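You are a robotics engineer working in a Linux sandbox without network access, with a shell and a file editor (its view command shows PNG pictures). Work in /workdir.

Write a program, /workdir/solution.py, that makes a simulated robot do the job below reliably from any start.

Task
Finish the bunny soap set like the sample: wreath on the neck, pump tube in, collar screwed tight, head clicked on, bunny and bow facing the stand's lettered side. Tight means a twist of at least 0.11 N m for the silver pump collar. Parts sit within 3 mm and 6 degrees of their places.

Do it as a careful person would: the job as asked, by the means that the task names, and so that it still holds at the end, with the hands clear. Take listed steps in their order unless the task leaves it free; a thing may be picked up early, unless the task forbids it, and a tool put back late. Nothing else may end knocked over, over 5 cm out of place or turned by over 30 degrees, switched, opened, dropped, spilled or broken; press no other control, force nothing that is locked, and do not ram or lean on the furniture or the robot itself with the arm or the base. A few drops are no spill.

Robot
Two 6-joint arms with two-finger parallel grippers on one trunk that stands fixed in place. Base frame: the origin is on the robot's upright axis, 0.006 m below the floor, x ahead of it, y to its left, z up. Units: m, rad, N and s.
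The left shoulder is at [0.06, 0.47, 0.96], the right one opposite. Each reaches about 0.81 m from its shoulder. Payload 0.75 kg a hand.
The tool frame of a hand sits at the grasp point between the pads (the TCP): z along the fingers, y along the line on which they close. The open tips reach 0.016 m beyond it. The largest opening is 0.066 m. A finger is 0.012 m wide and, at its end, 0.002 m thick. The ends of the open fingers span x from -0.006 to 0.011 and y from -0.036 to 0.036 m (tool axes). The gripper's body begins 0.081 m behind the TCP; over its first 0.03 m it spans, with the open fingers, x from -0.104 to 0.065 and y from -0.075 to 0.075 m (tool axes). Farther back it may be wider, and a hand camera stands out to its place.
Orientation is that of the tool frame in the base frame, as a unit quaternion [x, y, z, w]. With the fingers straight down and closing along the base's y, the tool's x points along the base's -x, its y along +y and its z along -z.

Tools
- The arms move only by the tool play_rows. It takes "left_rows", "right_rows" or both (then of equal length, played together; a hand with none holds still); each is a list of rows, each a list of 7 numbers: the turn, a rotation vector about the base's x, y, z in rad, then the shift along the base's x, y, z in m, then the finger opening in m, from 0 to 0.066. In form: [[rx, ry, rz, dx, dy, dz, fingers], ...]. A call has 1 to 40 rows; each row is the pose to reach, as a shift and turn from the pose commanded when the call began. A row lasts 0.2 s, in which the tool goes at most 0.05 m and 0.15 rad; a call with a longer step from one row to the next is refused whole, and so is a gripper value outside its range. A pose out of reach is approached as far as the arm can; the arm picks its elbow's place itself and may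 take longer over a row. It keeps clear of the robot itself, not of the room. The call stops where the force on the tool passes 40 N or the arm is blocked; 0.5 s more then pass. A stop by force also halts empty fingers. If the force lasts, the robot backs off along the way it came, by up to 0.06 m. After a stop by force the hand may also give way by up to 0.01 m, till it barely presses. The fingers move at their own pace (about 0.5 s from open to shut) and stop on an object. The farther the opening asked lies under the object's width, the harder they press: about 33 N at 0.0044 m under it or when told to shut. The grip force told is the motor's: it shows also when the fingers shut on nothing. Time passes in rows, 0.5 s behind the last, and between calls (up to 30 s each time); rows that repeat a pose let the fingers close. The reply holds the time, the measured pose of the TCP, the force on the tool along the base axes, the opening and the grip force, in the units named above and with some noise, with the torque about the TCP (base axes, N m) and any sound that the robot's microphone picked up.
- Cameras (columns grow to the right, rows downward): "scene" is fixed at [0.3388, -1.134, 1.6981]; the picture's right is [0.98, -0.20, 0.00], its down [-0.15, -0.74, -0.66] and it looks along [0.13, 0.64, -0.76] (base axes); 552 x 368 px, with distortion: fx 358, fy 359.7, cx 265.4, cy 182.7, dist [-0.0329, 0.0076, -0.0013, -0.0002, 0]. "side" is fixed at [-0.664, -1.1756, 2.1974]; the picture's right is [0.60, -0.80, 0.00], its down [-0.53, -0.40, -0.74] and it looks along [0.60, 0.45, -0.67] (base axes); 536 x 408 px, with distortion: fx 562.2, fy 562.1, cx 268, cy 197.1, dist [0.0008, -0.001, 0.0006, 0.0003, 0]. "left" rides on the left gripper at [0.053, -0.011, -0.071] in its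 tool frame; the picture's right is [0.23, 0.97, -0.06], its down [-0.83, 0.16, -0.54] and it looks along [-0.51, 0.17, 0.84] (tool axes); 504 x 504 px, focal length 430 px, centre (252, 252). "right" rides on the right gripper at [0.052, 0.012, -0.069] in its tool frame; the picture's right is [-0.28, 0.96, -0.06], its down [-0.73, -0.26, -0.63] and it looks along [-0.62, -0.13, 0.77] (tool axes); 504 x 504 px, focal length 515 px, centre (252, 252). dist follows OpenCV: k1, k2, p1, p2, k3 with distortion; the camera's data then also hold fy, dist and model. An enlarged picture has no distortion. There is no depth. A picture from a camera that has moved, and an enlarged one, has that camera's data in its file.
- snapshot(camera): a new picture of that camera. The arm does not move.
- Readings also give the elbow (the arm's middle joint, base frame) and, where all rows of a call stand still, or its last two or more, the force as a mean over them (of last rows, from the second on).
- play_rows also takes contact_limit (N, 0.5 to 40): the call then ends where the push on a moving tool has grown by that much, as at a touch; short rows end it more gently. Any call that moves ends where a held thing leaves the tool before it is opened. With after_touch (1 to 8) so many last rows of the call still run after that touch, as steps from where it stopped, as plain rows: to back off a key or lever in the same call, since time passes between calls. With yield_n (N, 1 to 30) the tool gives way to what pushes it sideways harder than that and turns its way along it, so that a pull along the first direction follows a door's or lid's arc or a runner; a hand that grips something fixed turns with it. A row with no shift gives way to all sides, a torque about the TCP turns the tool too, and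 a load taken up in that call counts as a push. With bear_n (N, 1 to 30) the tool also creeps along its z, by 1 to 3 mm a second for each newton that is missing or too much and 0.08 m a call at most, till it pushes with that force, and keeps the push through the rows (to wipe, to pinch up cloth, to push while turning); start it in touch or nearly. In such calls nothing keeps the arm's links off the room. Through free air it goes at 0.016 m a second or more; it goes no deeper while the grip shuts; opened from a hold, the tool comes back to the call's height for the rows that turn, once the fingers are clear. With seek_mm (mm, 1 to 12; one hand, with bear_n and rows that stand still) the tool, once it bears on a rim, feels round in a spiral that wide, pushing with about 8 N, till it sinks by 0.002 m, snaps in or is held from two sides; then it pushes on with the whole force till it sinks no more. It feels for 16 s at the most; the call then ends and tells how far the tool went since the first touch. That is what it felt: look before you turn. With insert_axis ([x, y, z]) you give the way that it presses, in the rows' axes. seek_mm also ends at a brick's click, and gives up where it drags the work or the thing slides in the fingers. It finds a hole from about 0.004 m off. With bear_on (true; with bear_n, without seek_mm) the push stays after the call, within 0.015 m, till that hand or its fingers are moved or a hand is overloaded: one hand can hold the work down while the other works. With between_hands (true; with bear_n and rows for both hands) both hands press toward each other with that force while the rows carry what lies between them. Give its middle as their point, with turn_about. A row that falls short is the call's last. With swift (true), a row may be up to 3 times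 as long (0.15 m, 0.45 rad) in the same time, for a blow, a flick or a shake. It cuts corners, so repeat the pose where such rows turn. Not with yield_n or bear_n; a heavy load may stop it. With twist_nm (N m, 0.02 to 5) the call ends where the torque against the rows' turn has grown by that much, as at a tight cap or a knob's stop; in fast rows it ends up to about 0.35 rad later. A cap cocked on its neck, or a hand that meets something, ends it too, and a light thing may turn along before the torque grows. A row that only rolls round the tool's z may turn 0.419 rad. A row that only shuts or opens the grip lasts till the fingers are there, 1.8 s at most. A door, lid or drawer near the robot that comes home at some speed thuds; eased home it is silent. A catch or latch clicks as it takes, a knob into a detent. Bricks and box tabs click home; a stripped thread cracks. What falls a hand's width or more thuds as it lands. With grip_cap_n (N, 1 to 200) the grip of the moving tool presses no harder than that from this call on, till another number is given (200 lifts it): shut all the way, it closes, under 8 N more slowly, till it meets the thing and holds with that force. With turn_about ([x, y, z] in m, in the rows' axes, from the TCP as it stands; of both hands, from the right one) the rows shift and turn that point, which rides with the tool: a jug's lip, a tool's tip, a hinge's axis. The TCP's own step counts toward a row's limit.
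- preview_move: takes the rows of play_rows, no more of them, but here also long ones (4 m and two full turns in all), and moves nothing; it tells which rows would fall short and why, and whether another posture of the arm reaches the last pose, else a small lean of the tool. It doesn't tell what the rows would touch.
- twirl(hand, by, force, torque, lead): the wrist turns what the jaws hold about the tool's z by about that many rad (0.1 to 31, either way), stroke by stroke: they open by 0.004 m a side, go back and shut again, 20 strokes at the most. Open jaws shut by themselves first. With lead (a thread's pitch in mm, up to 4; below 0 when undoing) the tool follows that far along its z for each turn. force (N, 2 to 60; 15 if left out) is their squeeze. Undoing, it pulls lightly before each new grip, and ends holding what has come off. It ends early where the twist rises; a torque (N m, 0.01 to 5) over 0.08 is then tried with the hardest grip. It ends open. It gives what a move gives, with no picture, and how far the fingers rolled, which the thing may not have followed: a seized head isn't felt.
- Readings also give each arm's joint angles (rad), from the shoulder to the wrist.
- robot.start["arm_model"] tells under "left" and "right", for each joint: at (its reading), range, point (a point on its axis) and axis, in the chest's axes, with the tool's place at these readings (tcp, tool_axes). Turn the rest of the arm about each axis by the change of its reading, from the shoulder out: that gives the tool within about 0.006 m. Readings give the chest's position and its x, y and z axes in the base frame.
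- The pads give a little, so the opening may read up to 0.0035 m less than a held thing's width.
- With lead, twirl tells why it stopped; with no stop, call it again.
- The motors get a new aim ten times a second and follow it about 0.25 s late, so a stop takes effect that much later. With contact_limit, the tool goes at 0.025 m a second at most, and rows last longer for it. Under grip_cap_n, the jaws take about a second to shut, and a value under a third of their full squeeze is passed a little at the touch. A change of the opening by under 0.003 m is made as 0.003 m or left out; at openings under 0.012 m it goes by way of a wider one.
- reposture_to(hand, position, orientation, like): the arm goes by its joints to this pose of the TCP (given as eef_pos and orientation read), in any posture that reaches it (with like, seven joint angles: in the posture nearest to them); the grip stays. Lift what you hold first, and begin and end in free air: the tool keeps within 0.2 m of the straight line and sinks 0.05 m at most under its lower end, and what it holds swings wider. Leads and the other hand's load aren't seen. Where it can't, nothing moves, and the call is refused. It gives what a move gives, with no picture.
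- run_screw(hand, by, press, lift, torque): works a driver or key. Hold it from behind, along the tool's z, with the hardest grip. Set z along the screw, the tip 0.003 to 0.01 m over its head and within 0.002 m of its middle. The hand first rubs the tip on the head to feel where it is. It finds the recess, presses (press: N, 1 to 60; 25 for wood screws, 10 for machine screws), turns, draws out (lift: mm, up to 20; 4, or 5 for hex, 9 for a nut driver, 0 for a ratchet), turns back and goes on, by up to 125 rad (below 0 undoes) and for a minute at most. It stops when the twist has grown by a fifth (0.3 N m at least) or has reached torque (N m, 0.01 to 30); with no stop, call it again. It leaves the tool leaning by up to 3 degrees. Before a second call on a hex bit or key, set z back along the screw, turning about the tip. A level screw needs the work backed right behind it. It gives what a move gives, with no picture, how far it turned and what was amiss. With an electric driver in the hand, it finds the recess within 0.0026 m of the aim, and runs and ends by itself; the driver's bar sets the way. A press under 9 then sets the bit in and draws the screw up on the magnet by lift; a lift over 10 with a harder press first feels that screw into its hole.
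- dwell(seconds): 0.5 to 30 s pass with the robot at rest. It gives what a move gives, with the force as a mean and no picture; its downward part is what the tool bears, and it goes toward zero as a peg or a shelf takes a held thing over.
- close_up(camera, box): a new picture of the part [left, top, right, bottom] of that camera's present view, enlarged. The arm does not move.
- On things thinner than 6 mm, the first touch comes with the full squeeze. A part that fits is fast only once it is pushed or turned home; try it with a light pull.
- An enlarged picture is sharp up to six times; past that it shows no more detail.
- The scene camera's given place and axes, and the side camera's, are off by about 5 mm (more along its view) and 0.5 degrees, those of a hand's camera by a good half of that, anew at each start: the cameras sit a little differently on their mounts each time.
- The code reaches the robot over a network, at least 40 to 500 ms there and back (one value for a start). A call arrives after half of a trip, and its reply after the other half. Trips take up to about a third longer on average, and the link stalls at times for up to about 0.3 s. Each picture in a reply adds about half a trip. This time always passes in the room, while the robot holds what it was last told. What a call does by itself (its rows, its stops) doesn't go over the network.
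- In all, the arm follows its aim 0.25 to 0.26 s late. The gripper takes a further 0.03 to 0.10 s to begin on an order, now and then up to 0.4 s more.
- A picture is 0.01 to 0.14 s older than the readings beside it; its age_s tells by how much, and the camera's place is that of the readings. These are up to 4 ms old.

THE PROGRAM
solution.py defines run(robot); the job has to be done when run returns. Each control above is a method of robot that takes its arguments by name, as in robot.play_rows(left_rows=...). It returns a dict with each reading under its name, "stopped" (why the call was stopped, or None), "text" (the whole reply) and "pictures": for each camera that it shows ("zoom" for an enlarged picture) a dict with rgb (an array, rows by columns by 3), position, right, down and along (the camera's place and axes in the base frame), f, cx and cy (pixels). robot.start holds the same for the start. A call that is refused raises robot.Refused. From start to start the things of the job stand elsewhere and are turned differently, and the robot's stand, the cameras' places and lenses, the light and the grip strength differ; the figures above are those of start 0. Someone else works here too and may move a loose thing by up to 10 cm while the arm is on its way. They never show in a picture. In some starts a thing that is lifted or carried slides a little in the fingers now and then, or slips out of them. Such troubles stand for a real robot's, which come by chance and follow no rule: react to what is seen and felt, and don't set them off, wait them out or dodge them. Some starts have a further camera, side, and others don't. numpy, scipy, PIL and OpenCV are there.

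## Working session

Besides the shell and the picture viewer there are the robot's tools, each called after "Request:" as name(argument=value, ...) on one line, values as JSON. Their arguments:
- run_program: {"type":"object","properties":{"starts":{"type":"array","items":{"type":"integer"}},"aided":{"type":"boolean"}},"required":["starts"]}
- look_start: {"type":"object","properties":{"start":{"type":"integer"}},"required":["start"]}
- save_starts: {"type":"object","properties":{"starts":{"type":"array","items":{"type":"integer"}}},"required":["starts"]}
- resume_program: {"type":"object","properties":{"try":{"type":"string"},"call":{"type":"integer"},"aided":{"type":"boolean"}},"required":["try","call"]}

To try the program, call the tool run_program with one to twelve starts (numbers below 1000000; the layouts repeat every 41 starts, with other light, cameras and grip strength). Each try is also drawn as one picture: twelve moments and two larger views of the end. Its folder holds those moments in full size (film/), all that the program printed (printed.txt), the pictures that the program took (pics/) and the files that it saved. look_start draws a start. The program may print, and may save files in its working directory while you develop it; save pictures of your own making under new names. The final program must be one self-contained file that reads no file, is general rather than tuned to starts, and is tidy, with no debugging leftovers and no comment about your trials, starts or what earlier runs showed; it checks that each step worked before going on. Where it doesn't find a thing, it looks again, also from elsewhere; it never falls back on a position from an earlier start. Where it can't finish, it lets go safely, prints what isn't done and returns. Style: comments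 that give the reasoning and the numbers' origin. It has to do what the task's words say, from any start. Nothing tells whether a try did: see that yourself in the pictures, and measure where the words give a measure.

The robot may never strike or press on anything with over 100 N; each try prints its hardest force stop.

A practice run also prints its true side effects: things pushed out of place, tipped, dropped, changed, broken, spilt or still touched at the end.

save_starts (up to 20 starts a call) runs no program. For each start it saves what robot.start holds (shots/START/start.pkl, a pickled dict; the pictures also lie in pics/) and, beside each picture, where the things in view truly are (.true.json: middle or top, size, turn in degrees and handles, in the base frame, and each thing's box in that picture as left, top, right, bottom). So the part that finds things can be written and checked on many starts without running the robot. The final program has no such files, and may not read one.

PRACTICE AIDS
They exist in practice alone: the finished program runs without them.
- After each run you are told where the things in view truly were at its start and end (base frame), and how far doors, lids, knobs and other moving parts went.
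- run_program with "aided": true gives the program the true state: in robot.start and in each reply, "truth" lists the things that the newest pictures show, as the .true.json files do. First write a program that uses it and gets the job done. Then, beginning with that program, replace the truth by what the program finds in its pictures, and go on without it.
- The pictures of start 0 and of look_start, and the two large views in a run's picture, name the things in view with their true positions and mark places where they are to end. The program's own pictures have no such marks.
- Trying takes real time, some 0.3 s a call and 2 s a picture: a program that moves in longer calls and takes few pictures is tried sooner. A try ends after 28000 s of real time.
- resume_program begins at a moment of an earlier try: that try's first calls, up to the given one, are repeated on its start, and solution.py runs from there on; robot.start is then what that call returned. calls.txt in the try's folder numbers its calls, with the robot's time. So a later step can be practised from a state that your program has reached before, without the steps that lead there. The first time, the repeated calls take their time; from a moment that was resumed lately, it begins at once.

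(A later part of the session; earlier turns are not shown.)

```bash
cd /workdir && cat src/a_geom.py src/b_parts.py src/c_kin.py
```

```text
import itertools
from collections import namedtuple
from functools import cached_property

import cv2
import numpy as np
from scipy.interpolate import PchipInterpolator
from scipy.linalg import block_diag
from scipy.spatial import ConvexHull, KDTree
from scipy.spatial.transform import Rotation

MM = 1e-3
DEG = np.pi / 180
UP = np.array([0., 0., 1.])
inv, norm = np.linalg.inv, np.linalg.norm


# ----------------------------------------------------------------------------------------------
# Poses (4 x 4 matrices)
# ----------------------------------------------------------------------------------------------

def rot(vector):
    return cv2.Rodrigues(np.array(vector, float))[0]


def rotvec(R):
    axis = np.array([R[2, 1] - R[1, 2], R[0, 2] - R[2, 0], R[1, 0] - R[0, 1]]) / 2
    sin, cos = norm(axis), (R[0, 0] + R[1, 1] + R[2, 2] - 1) / 2
    if sin < 1e-6:
        return axis if cos > 0 else cv2.Rodrigues(np.array(R[:3, :3]))[0].ravel()
    return axis * np.arctan2(sin, cos) / sin


def pose(at=(0, 0, 0), turn=(0, 0, 0)):
    """`turn` is a rotation vector or a matrix."""
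    T = np.eye(4)
    T[:3, :3] = turn if np.ndim(turn) == 2 else rot(turn)
    T[:3, 3] = at
    return T


def about_z(angle):
    return pose(turn=(0, 0, angle))


def about_y(angle):
    return pose(turn=(0, angle, 0))


def raised(T, height):
    return pose(UP * height) @ T


def moved(T, points):
    return np.asarray(points) @ T[:3, :3].T + T[:3, 3]


def wrap(angle, period=2 * np.pi):
    return (angle + period / 2) % period - period / 2


def yaw_of(T):
    return np.arctan2(T[1, 0] - T[0, 1], T[0, 0] + T[1, 1])


def tilt_of(T):
    return np.arccos(np.clip(T[2, 2], -1, 1))


def unit(v):
    return v / np.maximum(norm(v, axis=-1, keepdims=True), 1e-12)


def swing(a, b):
    """The smallest rotation that takes direction a to direction b."""
    axis = np.cross(a, b)
    return rot(unit(axis) * np.arctan2(norm(axis), np.dot(a, b)))


def apart(A, B):
    """Turn and shift that lead from pose A to pose B, in the axes both are given in."""
    return np.r_[rotvec(B[:3, :3] @ A[:3, :3].T), B[:3, 3] - A[:3, 3]]


def stepped(T, step):
    return pose(T[:3, 3] + step[3:], rot(step[:3]) @ T[:3, :3])


# ----------------------------------------------------------------------------------------------
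# Shapes, in mm at nominal size: origin in the middle of the foot, z up, the front toward -y
# ----------------------------------------------------------------------------------------------

def ring(r, z, x=0., y=0., ry=None):
    t = np.linspace(0, 2 * np.pi, 73)
    return np.c_[x + r * np.cos(t), y + (ry or r) * np.sin(t), np.full(len(t), z)]


def rounded(half_x, half_y, r, z):
    t = np.linspace(0, np.pi / 2, 10)
    arcs = [np.c_[sx * (half_x - r) + r * np.cos(t + k * np.pi / 2),
                  sy * (half_y - r) + r * np.sin(t + k * np.pi / 2), np.full(len(t), z)]
            for k, (sx, sy) in enumerate([(1, 1), (-1, 1), (-1, -1), (1, -1)])]
    return np.vstack(arcs + [arcs[0][:1]])


def smooth(profile):
    r, z = np.transpose(profile)
    fine = np.interp(np.arange(0, len(z) - .99, 1 / 3), np.arange(len(z)), z)
    return np.c_[PchipInterpolator(z, r)(fine), fine]


SKIN = 0.2  # mm: an edge lies on its solid, and must not count as hidden by it


class Turned:
    """A convex solid of revolution from (radius, height) pairs; may be bored or oval."""

    def __init__(self, profile, bore=0., oval=1.):
        self.r, self.z = np.array(profile, float).T
        self.bore, self.oval = bore, oval
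        self.points = np.vstack([ring(r, z, ry=r * oval) for r, z in profile])

    def holds(self, points):
        x, y, z = np.moveaxis(points, -1, 0)
        r = np.hypot(x, y / self.oval)
        within = r < np.interp(z, self.z, self.r, 0, 0) - SKIN
        return within & (r > self.bore + SKIN) if self.bore else within


class Block:
    def __init__(self, half_x, half_y, bottom, top, r=1.):
        self.core, self.r, self.z = np.array([half_x - r, half_y - r]), r, (bottom, top)
        self.points = np.vstack([rounded(half_x, half_y, r, z) for z in self.z])

    def holds(self, points):
        out = norm(np.maximum(abs(points[..., :2]) - self.core, 0), axis=-1)
        return (out < self.r - SKIN) & (points[..., 2] > self.z[0]) & (points[..., 2] < self.z[1])


class Hull:
    """The convex solid round some points."""

    def __init__(self, *points):
        self.points = np.vstack(points)
        self.faces = np.unique(ConvexHull(self.points).equations.round(3), axis=0)

    def holds(self, points):
        return (points @ self.faces[:, :3].T + self.faces[:, 3]).max(-1) < -SKIN


class Placed:
    """A solid at another pose."""

    def __init__(self, solid, place):
        self.solid, self.back, self.points = solid, inv(place), moved(place, solid.points)

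    def holds(self, points):
        return self.solid.holds(moved(self.back, points))


class Shape:
    """Solids (their outlines show, and they hide what is behind) and sharp edges, each with a
    weight: 1 where the contrast is dependable, less where it comes and goes with the light."""

    def __init__(self, solids, edges=()):
        self.solids, self.edges = solids, edges
        self.spheres = [(s, *self.sphere(s.points)) for s, _ in solids]
        self.curves = [(s.points, w, True) for s, w in solids if w]
        self.curves += [(np.array(e, float), w, False) for e, w in edges]
        points = np.vstack([points for points, _, _ in self.curves])
        (self.middle, self.radius), self.top = self.sphere(points), points[:, 2].max()

    @staticmethod
    def sphere(points):
        middle = (points.min(0) + points.max(0)) / 2
        return middle, norm(points - middle, axis=1).max()

    @classmethod
    def joined(cls, *parts):
        """One shape out of (shape, pose) pairs."""
        return cls([(Placed(s, T), w) for shape, T in parts for s, w in shape.solids],
                   [(moved(T, e), w) for shape, T in parts for e, w in shape.edges])

    def outline(self, eye, count):
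        """About `count` points, evenly spread as seen from `eye`: places, tangents, weights."""
        toward = unit(self.middle - eye)
        side = unit(np.cross(toward, [.31, .77, .01]))
        axes = np.c_[side, np.cross(toward, side), toward]
        paths = []
        for points, weight, is_solid in self.curves:
            seen = (points - eye) @ axes
            flat = seen[:, :2] / np.maximum(seen[:, 2:], 1.)
            order = np.arange(len(points))
            if is_solid:
                order = cv2.convexHull(np.float32(flat * 1e3), returnPoints=False).ravel()
                order = np.r_[order, order[0]]
            run = np.r_[0, np.cumsum(norm(np.diff(flat[order], axis=0), axis=1) + 1e-12)]
            paths.append((points[order], run, weight))
        step = sum(run[-1] for _, run, _ in paths) / count
        rows = []
        for points, run, weight in paths:
            at = np.arange(step / 2, run[-1], step)
            k = np.searchsorted(run, at) - 1
            tangent = points[k + 1] - points[k]
            share = (at - run[k]) / (run[k + 1] - run[k])
            rows.append(np.c_[points[k] + tangent * share[:, None], tangent, 0 * at + weight])
        rows = np.vstack(rows)
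        return rows[:, :3], rows[:, 3:6], rows[:, 6]

    def hides(self, points, eye):
        hidden = np.zeros(len(points), bool)
        ray = unit(eye - points)
        for solid, middle, radius in self.spheres:
            along = np.sum((middle - points) * ray, 1)
            chord = np.sqrt(np.maximum(radius ** 2 - np.sum((middle - points) ** 2, 1) + along ** 2, 0))
            near, far = np.maximum(along - chord, .3), along + chord
            test = (far > near) & ~hidden
            if test.any():
                t = near[test, None] + (far - near)[test, None] * np.linspace(0, 1, 36) ** 1.6
                hidden[test] = solid.holds(points[test, None] + ray[test, None] * t[..., None]).any(1)
        return hidden


# ----------------------------------------------------------------------------------------------
# The parts of this kind of set. The measures are photogrammetric, in mm at nominal size; one
# common factor, found in the pictures, gives the size of the set at hand.
# ----------------------------------------------------------------------------------------------

BELLY = smooth([(18.2, 18), (23.1, 26), (26.3, 34), (28.8, 42), (29.35, 50), (28.7, 62), (27.4, 75),
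                (26.6, 86)])
ROSE = Turned([(1.5, 3.3), (3.6, 4.2), (5, 5.7), (5.5, 7.6), (5, 9.4), (3.6, 10.9), (1.5, 11.8)])
# The bunny's outline on the unrolled belly: mm round from the front, and height.
BUNNY = np.array([(-10.4, 53), (-8.4, 54.4), (-6, 54.8), (-7.6, 59.4), (-8, 64.8), (-11, 66), (-11.6, 68.4),
                  (-10, 73), (-7.4, 76.4), (-7.8, 79.4), (-10.6, 81.2), (-9.8, 83.8), (-5.8, 85.4),
                  (0, 84.6), (2.6, 87.8), (7, 89), (4.6, 85), (10.4, 83.8), (8.6, 82), (1.4, 81.4),
                  (1.8, 75.4), (5.6, 69.4), (8.6, 64.4), (9.2, 58.4), (11.2, 56), (9.4, 52.8), (0.6, 52),
                  (-10.4, 53)])
BOTTLE_RECESS, SOAP_RECESS = -32., 34.  # along the stand
STAND_TOP, PLINTH, NECK_TOP, HOLDER_TOP = 16., 22., 126., 120.
# As in the sample: what each part sits on, and where on it.
SEATS = {'wreath': ('bottle', (0, 0, 104)), 'tube': ('bottle', (0, 0, NECK_TOP)),
         'collar': ('bottle', (0, 0, 114.9)), 'bow': ('bottle', (0, 0, 130.9)),
         'head': ('bottle', (0, 0, 151.5)), 'soap': ('stand', (SOAP_RECESS, 0, 9.5)),
         'bottle': ('stand', (BOTTLE_RECESS, 0, 10))}


def on_belly(around, z):
    r, angle = np.interp(z, BELLY[:, 1], BELLY[:, 0]), around / 29
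    return np.stack([r * np.sin(angle), -r * np.cos(angle), z], -1)


def bow_loop(side, inner_z, outer_z):
    t = np.linspace(.15, np.pi - .15, 17)
    out = np.sin(t)
    return np.c_[side * 21.05 * out, -14 - .9 * out + 6.66 * np.cos(t) * out ** .87,
                 inner_z + (outer_z - inner_z) * out]


SHAPES = {
    'bottle': Shape(
        [(Turned(smooth([(19.8, 0), (21.8, 1.5), (22.2, 4), (21.7, 7), (20.7, 10), (18, 16)])), 1),
         (Turned(BELLY), 1),
         (Turned(smooth([(24, 88), (27.1, 91), (28.1, 94), (27.1, 97), (23.2, 100), (15.3, 103)])), 1),
         (Turned([(12.6, 103.7), (12.6, NECK_TOP)], bore=10.4), 1)],
        [(ring(12.6, NECK_TOP), .5), (ring(10.4, NECK_TOP), 1.5)]),
    'wreath': Shape(
        [(Turned([(26.5, 0), (26.5, 2)], bore=13.65), 0)]
        + [(Placed(ROSE, about_z(k * 40 * DEG) @ pose((23.74, 0, 0))), .5) for k in range(9)],
        [(ring(13.65, 2), 1), (ring(13.65, 0), .3)]),
    'tube': Shape(
        [(Turned([(12.2, 0), (12.2, 2)]), 1), (Turned([(7.4, 2), (7.4, 14.5), (5.85, 16)]), .5),
         (Turned([(3.8, 16), (3.8, 36), (2.75, 37)]), 1), (Turned([(7, -28), (7, 0)]), .3),
         (Turned([(2.5, -114), (2.5, -28)]), 1)],
        [(ring(12.2, 2), .3), (ring(7.4, 14.5), .3), (ring(3.8, 36), .3)]),
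    'collar': Shape(
        [(Turned([(16.56, 0), (16.56, 14.8), (15.34, 16)], bore=8), .3)],
        [(ring(8, 16), 1), (ring(15.34, 16), 1), (ring(16.56, 14.8), .3)]),
    'bow': Shape(
        [(Turned([(11.56, 0), (11.56, 9)], bore=8.1), 1)]
        + [(Hull(bow_loop(side, 8.7, 14), bow_loop(side, 4.4, .1)), .7) for side in (-1, 1)],
        [(ring(8.1, 9), 1), (ring(11.56, 9), 1)] + [(bow_loop(side, 8.7, 14), .5) for side in (-1, 1)]),
    'head': Shape(
        [(Turned([(11.1, 0), (11.1, 15.3), (9.5, 17.7)]), .2),
         (Placed(Turned([(2.55, 10), (2.55, 36)]), pose((0, 0, 14.9), (0, 92.4 * DEG, 0))), .6)],
        [(ring(9.5, 17.7), 1)]),
    'soap': Shape(
        [(Turned(smooth([(20, 0), (23.7, 1.5), (25.1, 4), (25, 10), (25.1, 16), (22.9, 18.5), (22, 20)]),
                 oval=.709), 1)],
        [(ring(22, 20, ry=15.6), .3)]),
    'stand': Shape(
        [(Block(70.15, 38.15, 0, STAND_TOP, 12.4), .5)],
        [(rounded(70.15, 38.15, 12.4, STAND_TOP), 1), (ring(23.3, STAND_TOP, BOTTLE_RECESS), 1),
         (ring(26.5, STAND_TOP, SOAP_RECESS, ry=19.6), 1)]),
    'holder': Shape(
        [(Block(20.1, 20.1, 4, HOLDER_TOP, .3), 1), (Block(34, 34, 0, 3.2, .3), .3)],
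        [(rounded(20.1, 20.1, .3, HOLDER_TOP), .5)]),
}
SHAPES['sample'] = Shape.joined(
    (Shape([(Block(75, 42.5, 0, PLINTH), .5)], [(rounded(75, 42.5, 1, PLINTH), .5)]), pose()),
    (SHAPES['stand'], pose((0, 0, PLINTH))), (SHAPES['soap'], pose((33.2, 0, 31))),
    (SHAPES['bottle'], pose((-33, 0, 31.7))),
    *[(SHAPES[name], pose((-33, 0, 31.7)) @ pose(SEATS[name][1])) for name in ('wreath', 'collar', 'bow', 'head')])


def drum(r, bottom, top, x=0.):
    return x, 0, r, r, r, bottom, top


# The room that each thing takes, for keeping clear of it. Boxes with rounded corners:
# middle x, y, half length, half width, corner radius, bottom, top.
BULK = {
    'bottle': [drum(22.2, 0, 26), drum(29.3, 26, 101), drum(12.6, 101, NECK_TOP)],
    'wreath': [drum(29.5, 0, 12)],
    'tube': [drum(12.2, 0, 2), drum(7.4, -30, 16), drum(3.8, -114, 37)],
    'collar': [drum(16.7, 0, 16)],
    'bow': [drum(11.6, 0, 9), (0, -14.5, 21, 4, 4, 0, 14)],
    'head': [drum(11.1, 0, 18), (22, 0, 19, 3, 3, 10, 18)],
    'soap': [(0, 0, 25, 17.7, 17.7, 0, 20)],
    'stand': [(0, 0, 70, 38, 12, 0, STAND_TOP)],
    'holder': [(0, 0, 20, 20, 1, 0, HOLDER_TOP), (0, 0, 34, 34, 1, 0, 4)],
    'sample': [(0, 0, 75, 43, 1, 0, 38), (33, 0, 25, 18, 18, 0, 51), drum(30, 0, 177, -33),
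               (-18, 0, 27, 12, 12, 0, 201)],
}


def finger(side, opening, z, extra=0.):
    """A finger's cross-section at the tool's z (mm): a wedge, 10 by 1.5 mm at its tip."""
    back = (16 - z) / 30
    return [(x, side * (opening / MM / 2 + y), z)
            for x in (-1.4 - 10.5 * back - extra, 8.6 + 5.7 * back + extra)
            for y in (2.9 * back - extra, 1.5 + min(13.8 * back, 22) + extra)]


def finger_shape(opening):
    """The outer 30 mm of both fingers. Their roots only serve to hide the cut."""
    return Shape([(Hull(finger(side, opening, a, extra), finger(side, opening, b, extra)), weight)
                  for side in (-1, 1) for a, b, extra, weight in [(16, -14, 0, 1), (-13, -40, 1, 0)]])


# ----------------------------------------------------------------------------------------------
# The arms' geometry (from robot.start['arm_model'])
# ----------------------------------------------------------------------------------------------

SIGN = {'left': -1, 'right': 1}  # the left arm counts its rolls the other way
OTHER = {'left': 'right', 'right': 'left'}
SHOULDER = {side: np.array([.06, -sign * .47, .96]) for side, sign in SIGN.items()}
UPPER_ARM, CRANK, FOREARM, HAND = .30594, .1974, .3, .2
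# The joints' ranges less a margin. The elbow and the wrist also stay clear of their straight
# positions, where a small step of the tool needs a large one of the joints.
LOWEST = np.array([-1.2, -.9, .56, -1.9, .3, -2.95])
HIGHEST = np.array([1.75, 1.19, 2.6, 1.9, 2.14, 2.95])


def links(side, q):
    """The elbow's and the wrist's place, and the tool's pose, at the joint angles q."""
    s = SIGN[side]
    out = np.array([np.cos(q[0]), s * np.sin(q[0]), 0])
    elbow = SHOULDER[side] + UPPER_ARM * (out * np.sin(q[1] + CRANK) + UP * np.cos(q[1] + CRANK))
    R = rot((0, 0, s * q[0])) @ rot((0, q[1] + q[2], 0))
    wrist = elbow + FOREARM * R[:, 2]
    R = R @ rot((0, 0, s * q[3])) @ rot((0, q[4], 0)) @ rot((0, 0, s * q[5]))
    return elbow, wrist, pose(wrist + HAND * R[:, 2], R)


def forward(side, q):
    return links(side, q)[2]


def inverse(side, T, bent=1):
    """The joint angles that give the tool's pose T, with the elbow up and the wrist bent down (1)
    or up (-1); None if it is too far."""
    s = SIGN[side]
    wrist = T[:3, 3] - HAND * T[:3, 2] - SHOULDER[side]
    reach, heading = norm(wrist), np.arctan2(wrist[1], wrist[0])
    if not .1 < reach < UPPER_ARM + FOREARM:
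        return None
    bend = np.arccos((reach ** 2 - UPPER_ARM ** 2 - FOREARM ** 2) / (2 * UPPER_ARM * FOREARM))
    lean = np.arccos(wrist[2] / reach) - np.arctan2(FOREARM * np.sin(bend), UPPER_ARM + FOREARM * np.cos(bend))
    R = (rot((0, 0, heading)) @ rot((0, lean + bend, 0))).T @ T[:3, :3]
    return np.array([s * heading, lean - CRANK, bend + CRANK, s * np.arctan2(bent * R[1, 2], bent * R[0, 2]),
                     bent * tilt_of(R), s * np.arctan2(bent * R[2, 1], -bent * R[2, 0])])


def arm_jacobian(side, q):
    T = forward(side, q)
    return np.transpose([apart(T, forward(side, q + step)) / 1e-5 for step in np.eye(6) * 1e-5])


class Posture:
    """What a reply tells of one arm."""

    def __init__(self, reply, side):
        self.side = side
        self.q = np.delete(np.array(reply[side + '_joint angles'], float), 2)  # the third is a dummy
        self.update(pose(reply[side + '_eef_pos'], Rotation.from_quat(reply[side + '_orientation']).as_matrix()))
        self.opening, self.squeeze = reply[side + '_opening'], reply[side + '_gripper_force']
        self.force, self.torque = np.array(reply[side + '_contact_force']), np.array(reply[side + '_wrist_torque'])

    def update(self, read):
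        self.read = read
        self.finer = inv(forward(self.side, self.q)) @ read  # the pose is read finer than the joints


def camera_pose(picture):
    axes = np.transpose([picture['right'], picture['down'], picture['along']])
    return pose(picture['position'], Rotation.from_matrix(axes).as_matrix())
```

```bash
cd /workdir && cat src/f_motion.py
```

```text
# ----------------------------------------------------------------------------------------------
# Moving the arms
# ----------------------------------------------------------------------------------------------

WIDEST = .066
DOWN = pose(turn=np.diag([-1., 1., -1.]))  # fingers down, the camera on the -x side
TIPS = np.array([3.6, 0, 16]) * MM  # midway between the fingers' ends


class Trouble(Exception):
    """A step did not work out; it may be tried again."""


class NoWay(Trouble):
    """The arms can't do that as things stand; nothing has moved."""


class Lost(Trouble):
    """A thing is not where it was."""

    def __init__(self, name):
        super().__init__(f'the {name} is not to be seen where it should be')
        self.name = name


def lattice(*spans, pitch=14):
    """Points on the surface of a box, from three (low, high) spans in mm."""
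    grids = [np.linspace(a, b, int(abs(b - a) / pitch) + 2) for a, b in spans]
    return [p for p in itertools.product(*grids) if any(v in span for v, span in zip(p, spans))]


# Rail, motor and wrist, the bracket on one side and the camera on the other, in the tool's axes.
HAND_BODY = MM * np.vstack([lattice((-20, 32), (-75, 75), (-108, -81), pitch=18),
                            lattice((-30, 30), (-30, 30), (-230, -108), pitch=31),
                            lattice((-110, -35), (-24, 24), (-140, -96), pitch=26),
                            lattice((42, 67), (-24, 24), (-92, -64), pitch=17)])


def hand_points(opening):
    fingers = [finger(side, opening, z) for side in (-1, 1) for z in (16, 10, 3, -5, -14, -25, -36)]
    roots = [lattice((-23, 35), (side * (opening / MM / 2 + 6), side * (opening / MM / 2 + 24)), (-97, -46),
                     pitch=20) for side in (-1, 1)]
    return np.vstack([np.vstack(fingers + roots) * MM, HAND_BODY])


def bulk_points(name):
    return np.vstack([rounded(half_x, half_y, r, z)[:-1:3] + (x, y, 0)
                      for x, y, half_x, half_y, r, bottom, top in BULK[name]
                      for z in np.linspace(bottom, top, int((top - bottom) / 20) + 2)])


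def outside(hull, points):
    """How far points lie outside a convex outline on the table."""
    return (points[:, :2] @ hull.equations[:, :2].T + hull.equations[:, 2]).max(1)


class Obstacles:
    """All that one arm has to keep clear of, as it stands now; `alone` if the other will make way."""

    def __init__(self, belief, side, ignore=(), alone=False):
        self.side, self.mm, self.table = side, belief.mm, belief.table
        skipped = {*ignore, *belief.riders(side)}
        boxes = [(inv(belief.where(name)), box) for name in belief.parent if name not in skipped
                 for box in BULK[name]]
        boxes.append((np.eye(4), np.array([0, 0, .18, .6, .01, 0, .84]) / self.mm))  # the robot's platform
        self.back, self.boxes = (np.array(column, float) for column in zip(*boxes))
        self.known = ConvexHull(np.vstack([belief.ground, [(0, -.6), (0, .6), (.18, -.5), (.18, .5)]]))
        other = belief.postures[OTHER[side]]
        self.other = KDTree([SHOULDER[other.side]] if alone else np.vstack(
            [moved(belief.tool(other), hand_points(other.opening)), self.forearm(other.side, other.q)]))

    @staticmethod
    def forearm(side, q):
        elbow, wrist, _ = links(side, q)
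        across = unit(np.cross(wrist - elbow, UP))
        return np.vstack([np.linspace(elbow, wrist, 10) + .04 * out for out in (-UP, across, -across)])

    def distances(self, points):
        """From each box to each point."""
        local = (points @ self.back[:, :3, :3].transpose(0, 2, 1) + self.back[:, None, :3, 3]) / self.mm
        x, y, half_x, half_y, r, bottom, top = self.boxes.T[..., None]
        out = np.hypot(np.maximum(abs(local[..., 0] - x) - half_x + r, 0),
                       np.maximum(abs(local[..., 1] - y) - half_y + r, 0)) - r
        over = np.maximum(bottom - local[..., 2], local[..., 2] - top)
        gaps = np.hypot(np.maximum(out, 0), np.maximum(over, 0)) + np.minimum(np.maximum(out, over), 0)
        return gaps * self.mm

    def gaps(self, T, q, points):
        """From the hand's points (tool axes) and the forearm to all that is near. The table only
        counts for the hand's body, since the fingers work right on it."""
        points = np.vstack([moved(T, points), self.forearm(self.side, q)])
        to_arm = self.other.query(points, distance_upper_bound=.1)[0].min() - .025  # the robot's own margin
        to_table = moved(T, HAND_BODY)[:, 2].min() - self.table
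        # Craft supplies stand round the parts. They count as a bank that rises at 45 degrees to
        # 0.14 m; as it is only a guess, a hand may dip into it if there is no other way.
        bank = np.minimum(outside(self.known, points) - .012, .14)
        to_bank = np.min(points[:, 2] - self.table - bank, where=bank > 0, initial=1)
        return np.r_[self.distances(points).min(1), to_arm, to_table, max(to_bank, to_bank / 6) + .006]


def line(A, B, axis=UP, laps=0, step=.012, turn=.1):
    """Poses from A (left out) to B. The tool's `axis` swings the short way while the tool twists
    round it, the short way or with a lap more or less."""
    a, b = A[:3, :3] @ axis, B[:3, :3] @ axis
    twist = rotvec((swing(a, b) @ A[:3, :3]).T @ B[:3, :3]) @ axis + 2 * np.pi * laps
    swung, shift = rotvec(swing(a, b)), B[:3, 3] - A[:3, 3]
    count = int(max(norm(shift) / step, np.hypot(twist, norm(swung)) / turn)) + 1
    return [pose(A[:3, 3] + shift * t, rot(swung * t) @ A[:3, :3] @ rot(axis * twist * t))
            for t in np.arange(1, count + 1) / count]


class Arm:
    """Takes true poses, and makes up for what the soft joints fall short by."""

    # Friction lets a joint stand still while its command turns round and crosses twice this
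    # angle. These are the low ends of the range, so that making up for it doesn't overshoot.
    PLAY = np.array([.3, 10, 6, 2.5, 2.5, 1.5]) * 1e-3
    STIFFNESS = np.array([130, 200, 180, 35, 55, 7.])  # N m/rad, from force readings against lead
    # Joint angles in the free air before the chest, with the wrist bent down and bent up.
    FLIP = {1: np.array([1.2, -.1, 1.9, 0, 1.3, 0]), -1: np.array([1.2, 0, 2.1, 0, -.6, 0])}

    def __init__(self, robot, belief, side):
        self.robot, self.belief, self.side = robot, belief, side
        self.opening = WIDEST
        self.aim = self.q  # what the joints are told
        self.way = np.zeros(6)  # where in its play each joint is, -1 to 1

    @property
    def posture(self):
        return self.belief.postures[self.side]

    @property
    def pose(self):
        return self.belief.where(self.side)

    @property
    def bent(self):
        return 1 if self.posture.q[4] >= 0 else -1

    @property
    def q(self):
        q = inverse(self.side, self.posture.read, self.bent)
        return self.posture.q if q is None else q

    @property
    def bias(self):
        """How far the joints' commands lead them, apart from the play."""
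        return self.aim - self.q - self.PLAY * self.way

    @property
    def load(self):
        return next(iter(self.belief.riders(self.side)), None)

    def solve(self, T, bent=None):
        """The joint readings at which the tool truly has the pose T; None if it is too far."""
        belief, side = self.belief, self.side
        q = inverse(side, inv(belief.base(side)) @ T @ small(-belief[side + ' flex']), bent or self.bent)
        return None if q is None else q - belief[side + ' joints']

    def reaches(self, T, slack=0., bent=None):
        """Like solve, within the joints' ranges. The elbow stays out of the unseen room beside."""
        q = self.solve(T, bent)
        if q is None:
            return None
        angles = q * [1, 1, 1, 1, np.sign(q[4]), 1]
        if (angles < LOWEST - slack).any() or (angles > HIGHEST + slack * np.array([1, .2, 1, 1, .3, .6])).any():
            return None
        return q if UPPER_ARM * np.sin(q[1] + CRANK) * np.sin(q[0]) > -.025 - .1 * slack else None

    def call(self, control, **arguments):
        reply = getattr(self.robot, control)(**arguments)
        self.belief.read(reply)
        return reply

    def send(self, targets, bias=None, **options):
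        """Plays joint targets, a row each. A given bias replaces the present one, which is how a
        push is taken back."""
        bias, previous, poses = self.bias if bias is None else bias, self.q, [forward(self.side, self.aim)]
        for q in targets:
            self.way, previous = np.clip(self.way + (q - previous) / .0025, -1, 1), q
            self.aim = q + bias + self.PLAY * self.way
            poses += line(poses[-1], forward(self.side, self.aim), step=.045, turn=.145)
        for k in range(0, len(poses) - 1, 40):
            rows = [[*apart(poses[k], T).round(6).tolist(), float(self.opening)] for T in poses[k + 1:k + 41]]
            reply = self.call('play_rows', **{self.side + '_rows': rows}, **options)
            miss = apart(self.posture.read, poses[k + len(rows)])
            fell_short = 'out of reach' in reply['text'] and (norm(miss[:3]) > .08 or norm(miss[3:]) > .02)
            if reply['stopped'] or fell_short:
                self.aim, self.way = self.q, np.zeros(6)  # the command is now the reading
                if 'torque grew' in str(reply['stopped']):
                    break
                raise Trouble(reply['stopped'] or f'the {self.side} arm fell short')
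        return reply

    def fingers(self, opening, **options):
        self.opening = float(np.clip(opening, 0, WIDEST))
        return self.send([self.q] * 3, **options)

    def glide(self, goal, step=.008, **options):
        """Straight to a pose near by."""
        targets = [self.solve(T) for T in line(self.pose, goal, step=step)]
        if any(q is None for q in targets):
            raise NoWay(f'out of the {self.side} arm\'s reach')
        return self.send(targets, **options)

    def trim(self, goal, point=TIPS, within=.5 * MM, tries=6):
        """Brings a point of the tool over its place, using the waist and the wrist alone: the
        shoulder and the elbow carry the arm and stick too much for steps under a millimetre."""
        for _ in range(tries):
            q, at = self.q, pose(point)
            error = apart(self.pose @ at, goal @ at)
            if norm(error[3:5]) < within and abs(error[2]) < .02:
                return True
            J = arm_jacobian(self.side, q)
            J[3:] += np.cross(J[:3].T, self.pose[:3, :3] @ point).T
            J[:, 1:3] = 0
            weights = 1 / np.array([.015, .015, .01, .2 * MM, .2 * MM, 2 * MM])
            self.send([q + .7 * np.linalg.lstsq(J * weights[:, None], error * weights, rcond=None)[0]])
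        return False

    def sink(self, goal):
        """Straight down to a pose, or until something bears the hand with 5 N more than the joints'
        friction does. Returns the height that is left."""
        free, friction = self.bias, np.clip(self.posture.force[2], 2, 5)
        for _ in range(12):
            left, push = self.pose[2, 3] - goal[2, 3], self.posture.force[2] - friction
            if left < .7 * MM or push > 5:
                break
            self.glide(raised(goal, max(left - 7 * MM, 0)), step=.003)
        if push > 3:
            self.send([self.q], free)
        return left

    def press(self, newtons, over=None):
        """Pushes down harder by that much, without the soft wrist bending away; and, if it has
        crept aside, most of the way back over the given pose."""
        q = self.q
        if over is not None:
            q = q + .7 * (self.solve(raised(over, self.pose[2, 3] - over[2, 3])) - self.solve(self.pose))
        return self.send([q] * 2, self.bias - newtons * arm_jacobian(self.side, self.q)[5] / self.STIFFNESS)

    def roll(self, angle, step=.14, lead=0., **options):
        """Turns about the tool's own axis, sinking by `lead` for each full turn."""
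        sinking = (self.solve(raised(self.pose, -lead)) - self.solve(self.pose)) / (2 * np.pi)
        change = (sinking + SIGN[self.side] * np.eye(6)[5]) * angle
        return self.send(np.linspace(self.q, self.q + change, int(abs(angle) / step) + 2)[1:], **options)

    def points(self):
        """The hand and its load, in the tool's axes."""
        belief = self.belief
        return np.vstack([hand_points(self.posture.opening)] + [
            moved(belief.between(self.side, name), bulk_points(name) * belief.mm)
            for name in belief.riders(self.side)])

    def routes(self, goal, axis):
        """Ways to a goal as lists of legs: up, across and down, and round by the shoulder where
        the arm is too short to rise."""
        start = self.pose

        def over(T, height):
            T = raised(T, max(height - T[2, 3], 0))
            outward = unit((T[:3, 3] - SHOULDER[self.side]) * [1, 1, 0])
            shifted = (pose(outward * d) @ T for d in (0, -.015, -.03, -.05, -.08, .03, .06))
            return next((S for S in shifted if self.reaches(S, .06) is not None), T)

        low, high = sorted([start[2, 3], goal[2, 3]])
        for height in [low, high] + [h for h in np.arange(high + .02, self.belief.table + .4, .025)]:
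            A, B = over(start, height), over(goal, height)
            for laps in (0, -1, 1):
                across = line(A, B, axis, laps)
                bows = np.sin(np.linspace(0, np.pi, len(across) + 1)[1:])
                for bend in (0, -.07, .07):
                    yield [line(start, A), [pose((bend * k, 0, 0)) @ T for k, T in zip(bows, across)], line(B, goal)]

    def plan(self, goal):
        """The best route, as legs of (joint angles, gap); short, but shy of things and the table."""
        obstacles, points = Obstacles(self.belief, self.side), self.points()

        def gap(T, q):
            return min(*obstacles.gaps(T, q, points), moved(T, points)[:, 2].min() - obstacles.table)

        if self.reaches(goal, .12) is None or gap(goal, self.solve(goal)) < MM:
            raise NoWay(f'the {self.side} arm can\'t get there')
        least = min(4 * MM, gap(self.pose, self.q) - MM, gap(goal, self.solve(goal)) - MM)

        def rated(route, limit):
            legs, cost, before = [], 0, self.q
            for poses in route:
                legs.append([])
                for T in poses:
                    q = self.reaches(T, .15)
                    if q is None or abs(q - before).max() > .6 or cost > limit:
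                        return np.inf, None
                    legs[-1].append((q, gap(T, q)))
                    if legs[-1][-1][1] < least:
                        return np.inf, None
                    cost, before = cost + 1 + 150 * np.exp(-max(legs[-1][-1][1], 0) / (4.5 * MM)), q
            return cost, legs

        best = np.inf, None
        upright = [self.belief.between(self.side, self.load)[:3, 2]] if self.load else []
        for axis in upright + [UP]:
            for route in self.routes(goal, axis):
                if sum(map(len, route)) < best[0]:
                    best = min(best, rated(route, best[0]), key=lambda option: option[0])
            if best[1]:
                return best[1]
        raise NoWay(f'no free way for the {self.side} arm')

    def travel(self, goal):
        """Each leg is a call of its own, so that no corner is cut; fast only where there is room."""
        for leg in self.plan(goal):
            if abs(leg[-1][0] - self.q).max() < .004:
                continue
            targets = [self.q]
            for (q, gap), (following, _) in zip(leg, leg[1:]):
                step = apart(forward(self.side, targets[-1]), forward(self.side, following))
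                if norm(step[3:]) > min(gap, .037) or norm(step[:3]) > .13:
                    targets.append(q)
            self.send(targets[1:] + [leg[-1][0]] * 2)

    def bend_wrist(self, bent):
        """A level hand at table height needs the wrist bent up (-1); all else has it bent down."""
        if self.bent != bent:
            self.travel(forward(self.side, self.FLIP[self.bent]))
            T = forward(self.side, self.FLIP[bent])
            self.call('reposture_to', hand=self.side, position=T[:3, 3].tolist(),
                      orientation=Rotation.from_matrix(T[:3, :3]).as_quat().tolist(),
                      like=np.insert(self.FLIP[bent], 2, 0).tolist())
            self.aim, self.way = self.FLIP[bent], np.zeros(6)

    def heading(self, place):
        return np.arctan2(*(place - SHOULDER[self.side])[1::-1])

    def park(self):
        place = np.array([.33, -SIGN[self.side] * .36, self.belief.table + (.38 if self.load else .29)])
        self.bend_wrist(1)
        if norm(self.pose[:3, 3] - place) > .04:
            self.travel(pose(place) @ about_z(self.heading(place)) @ DOWN)
```

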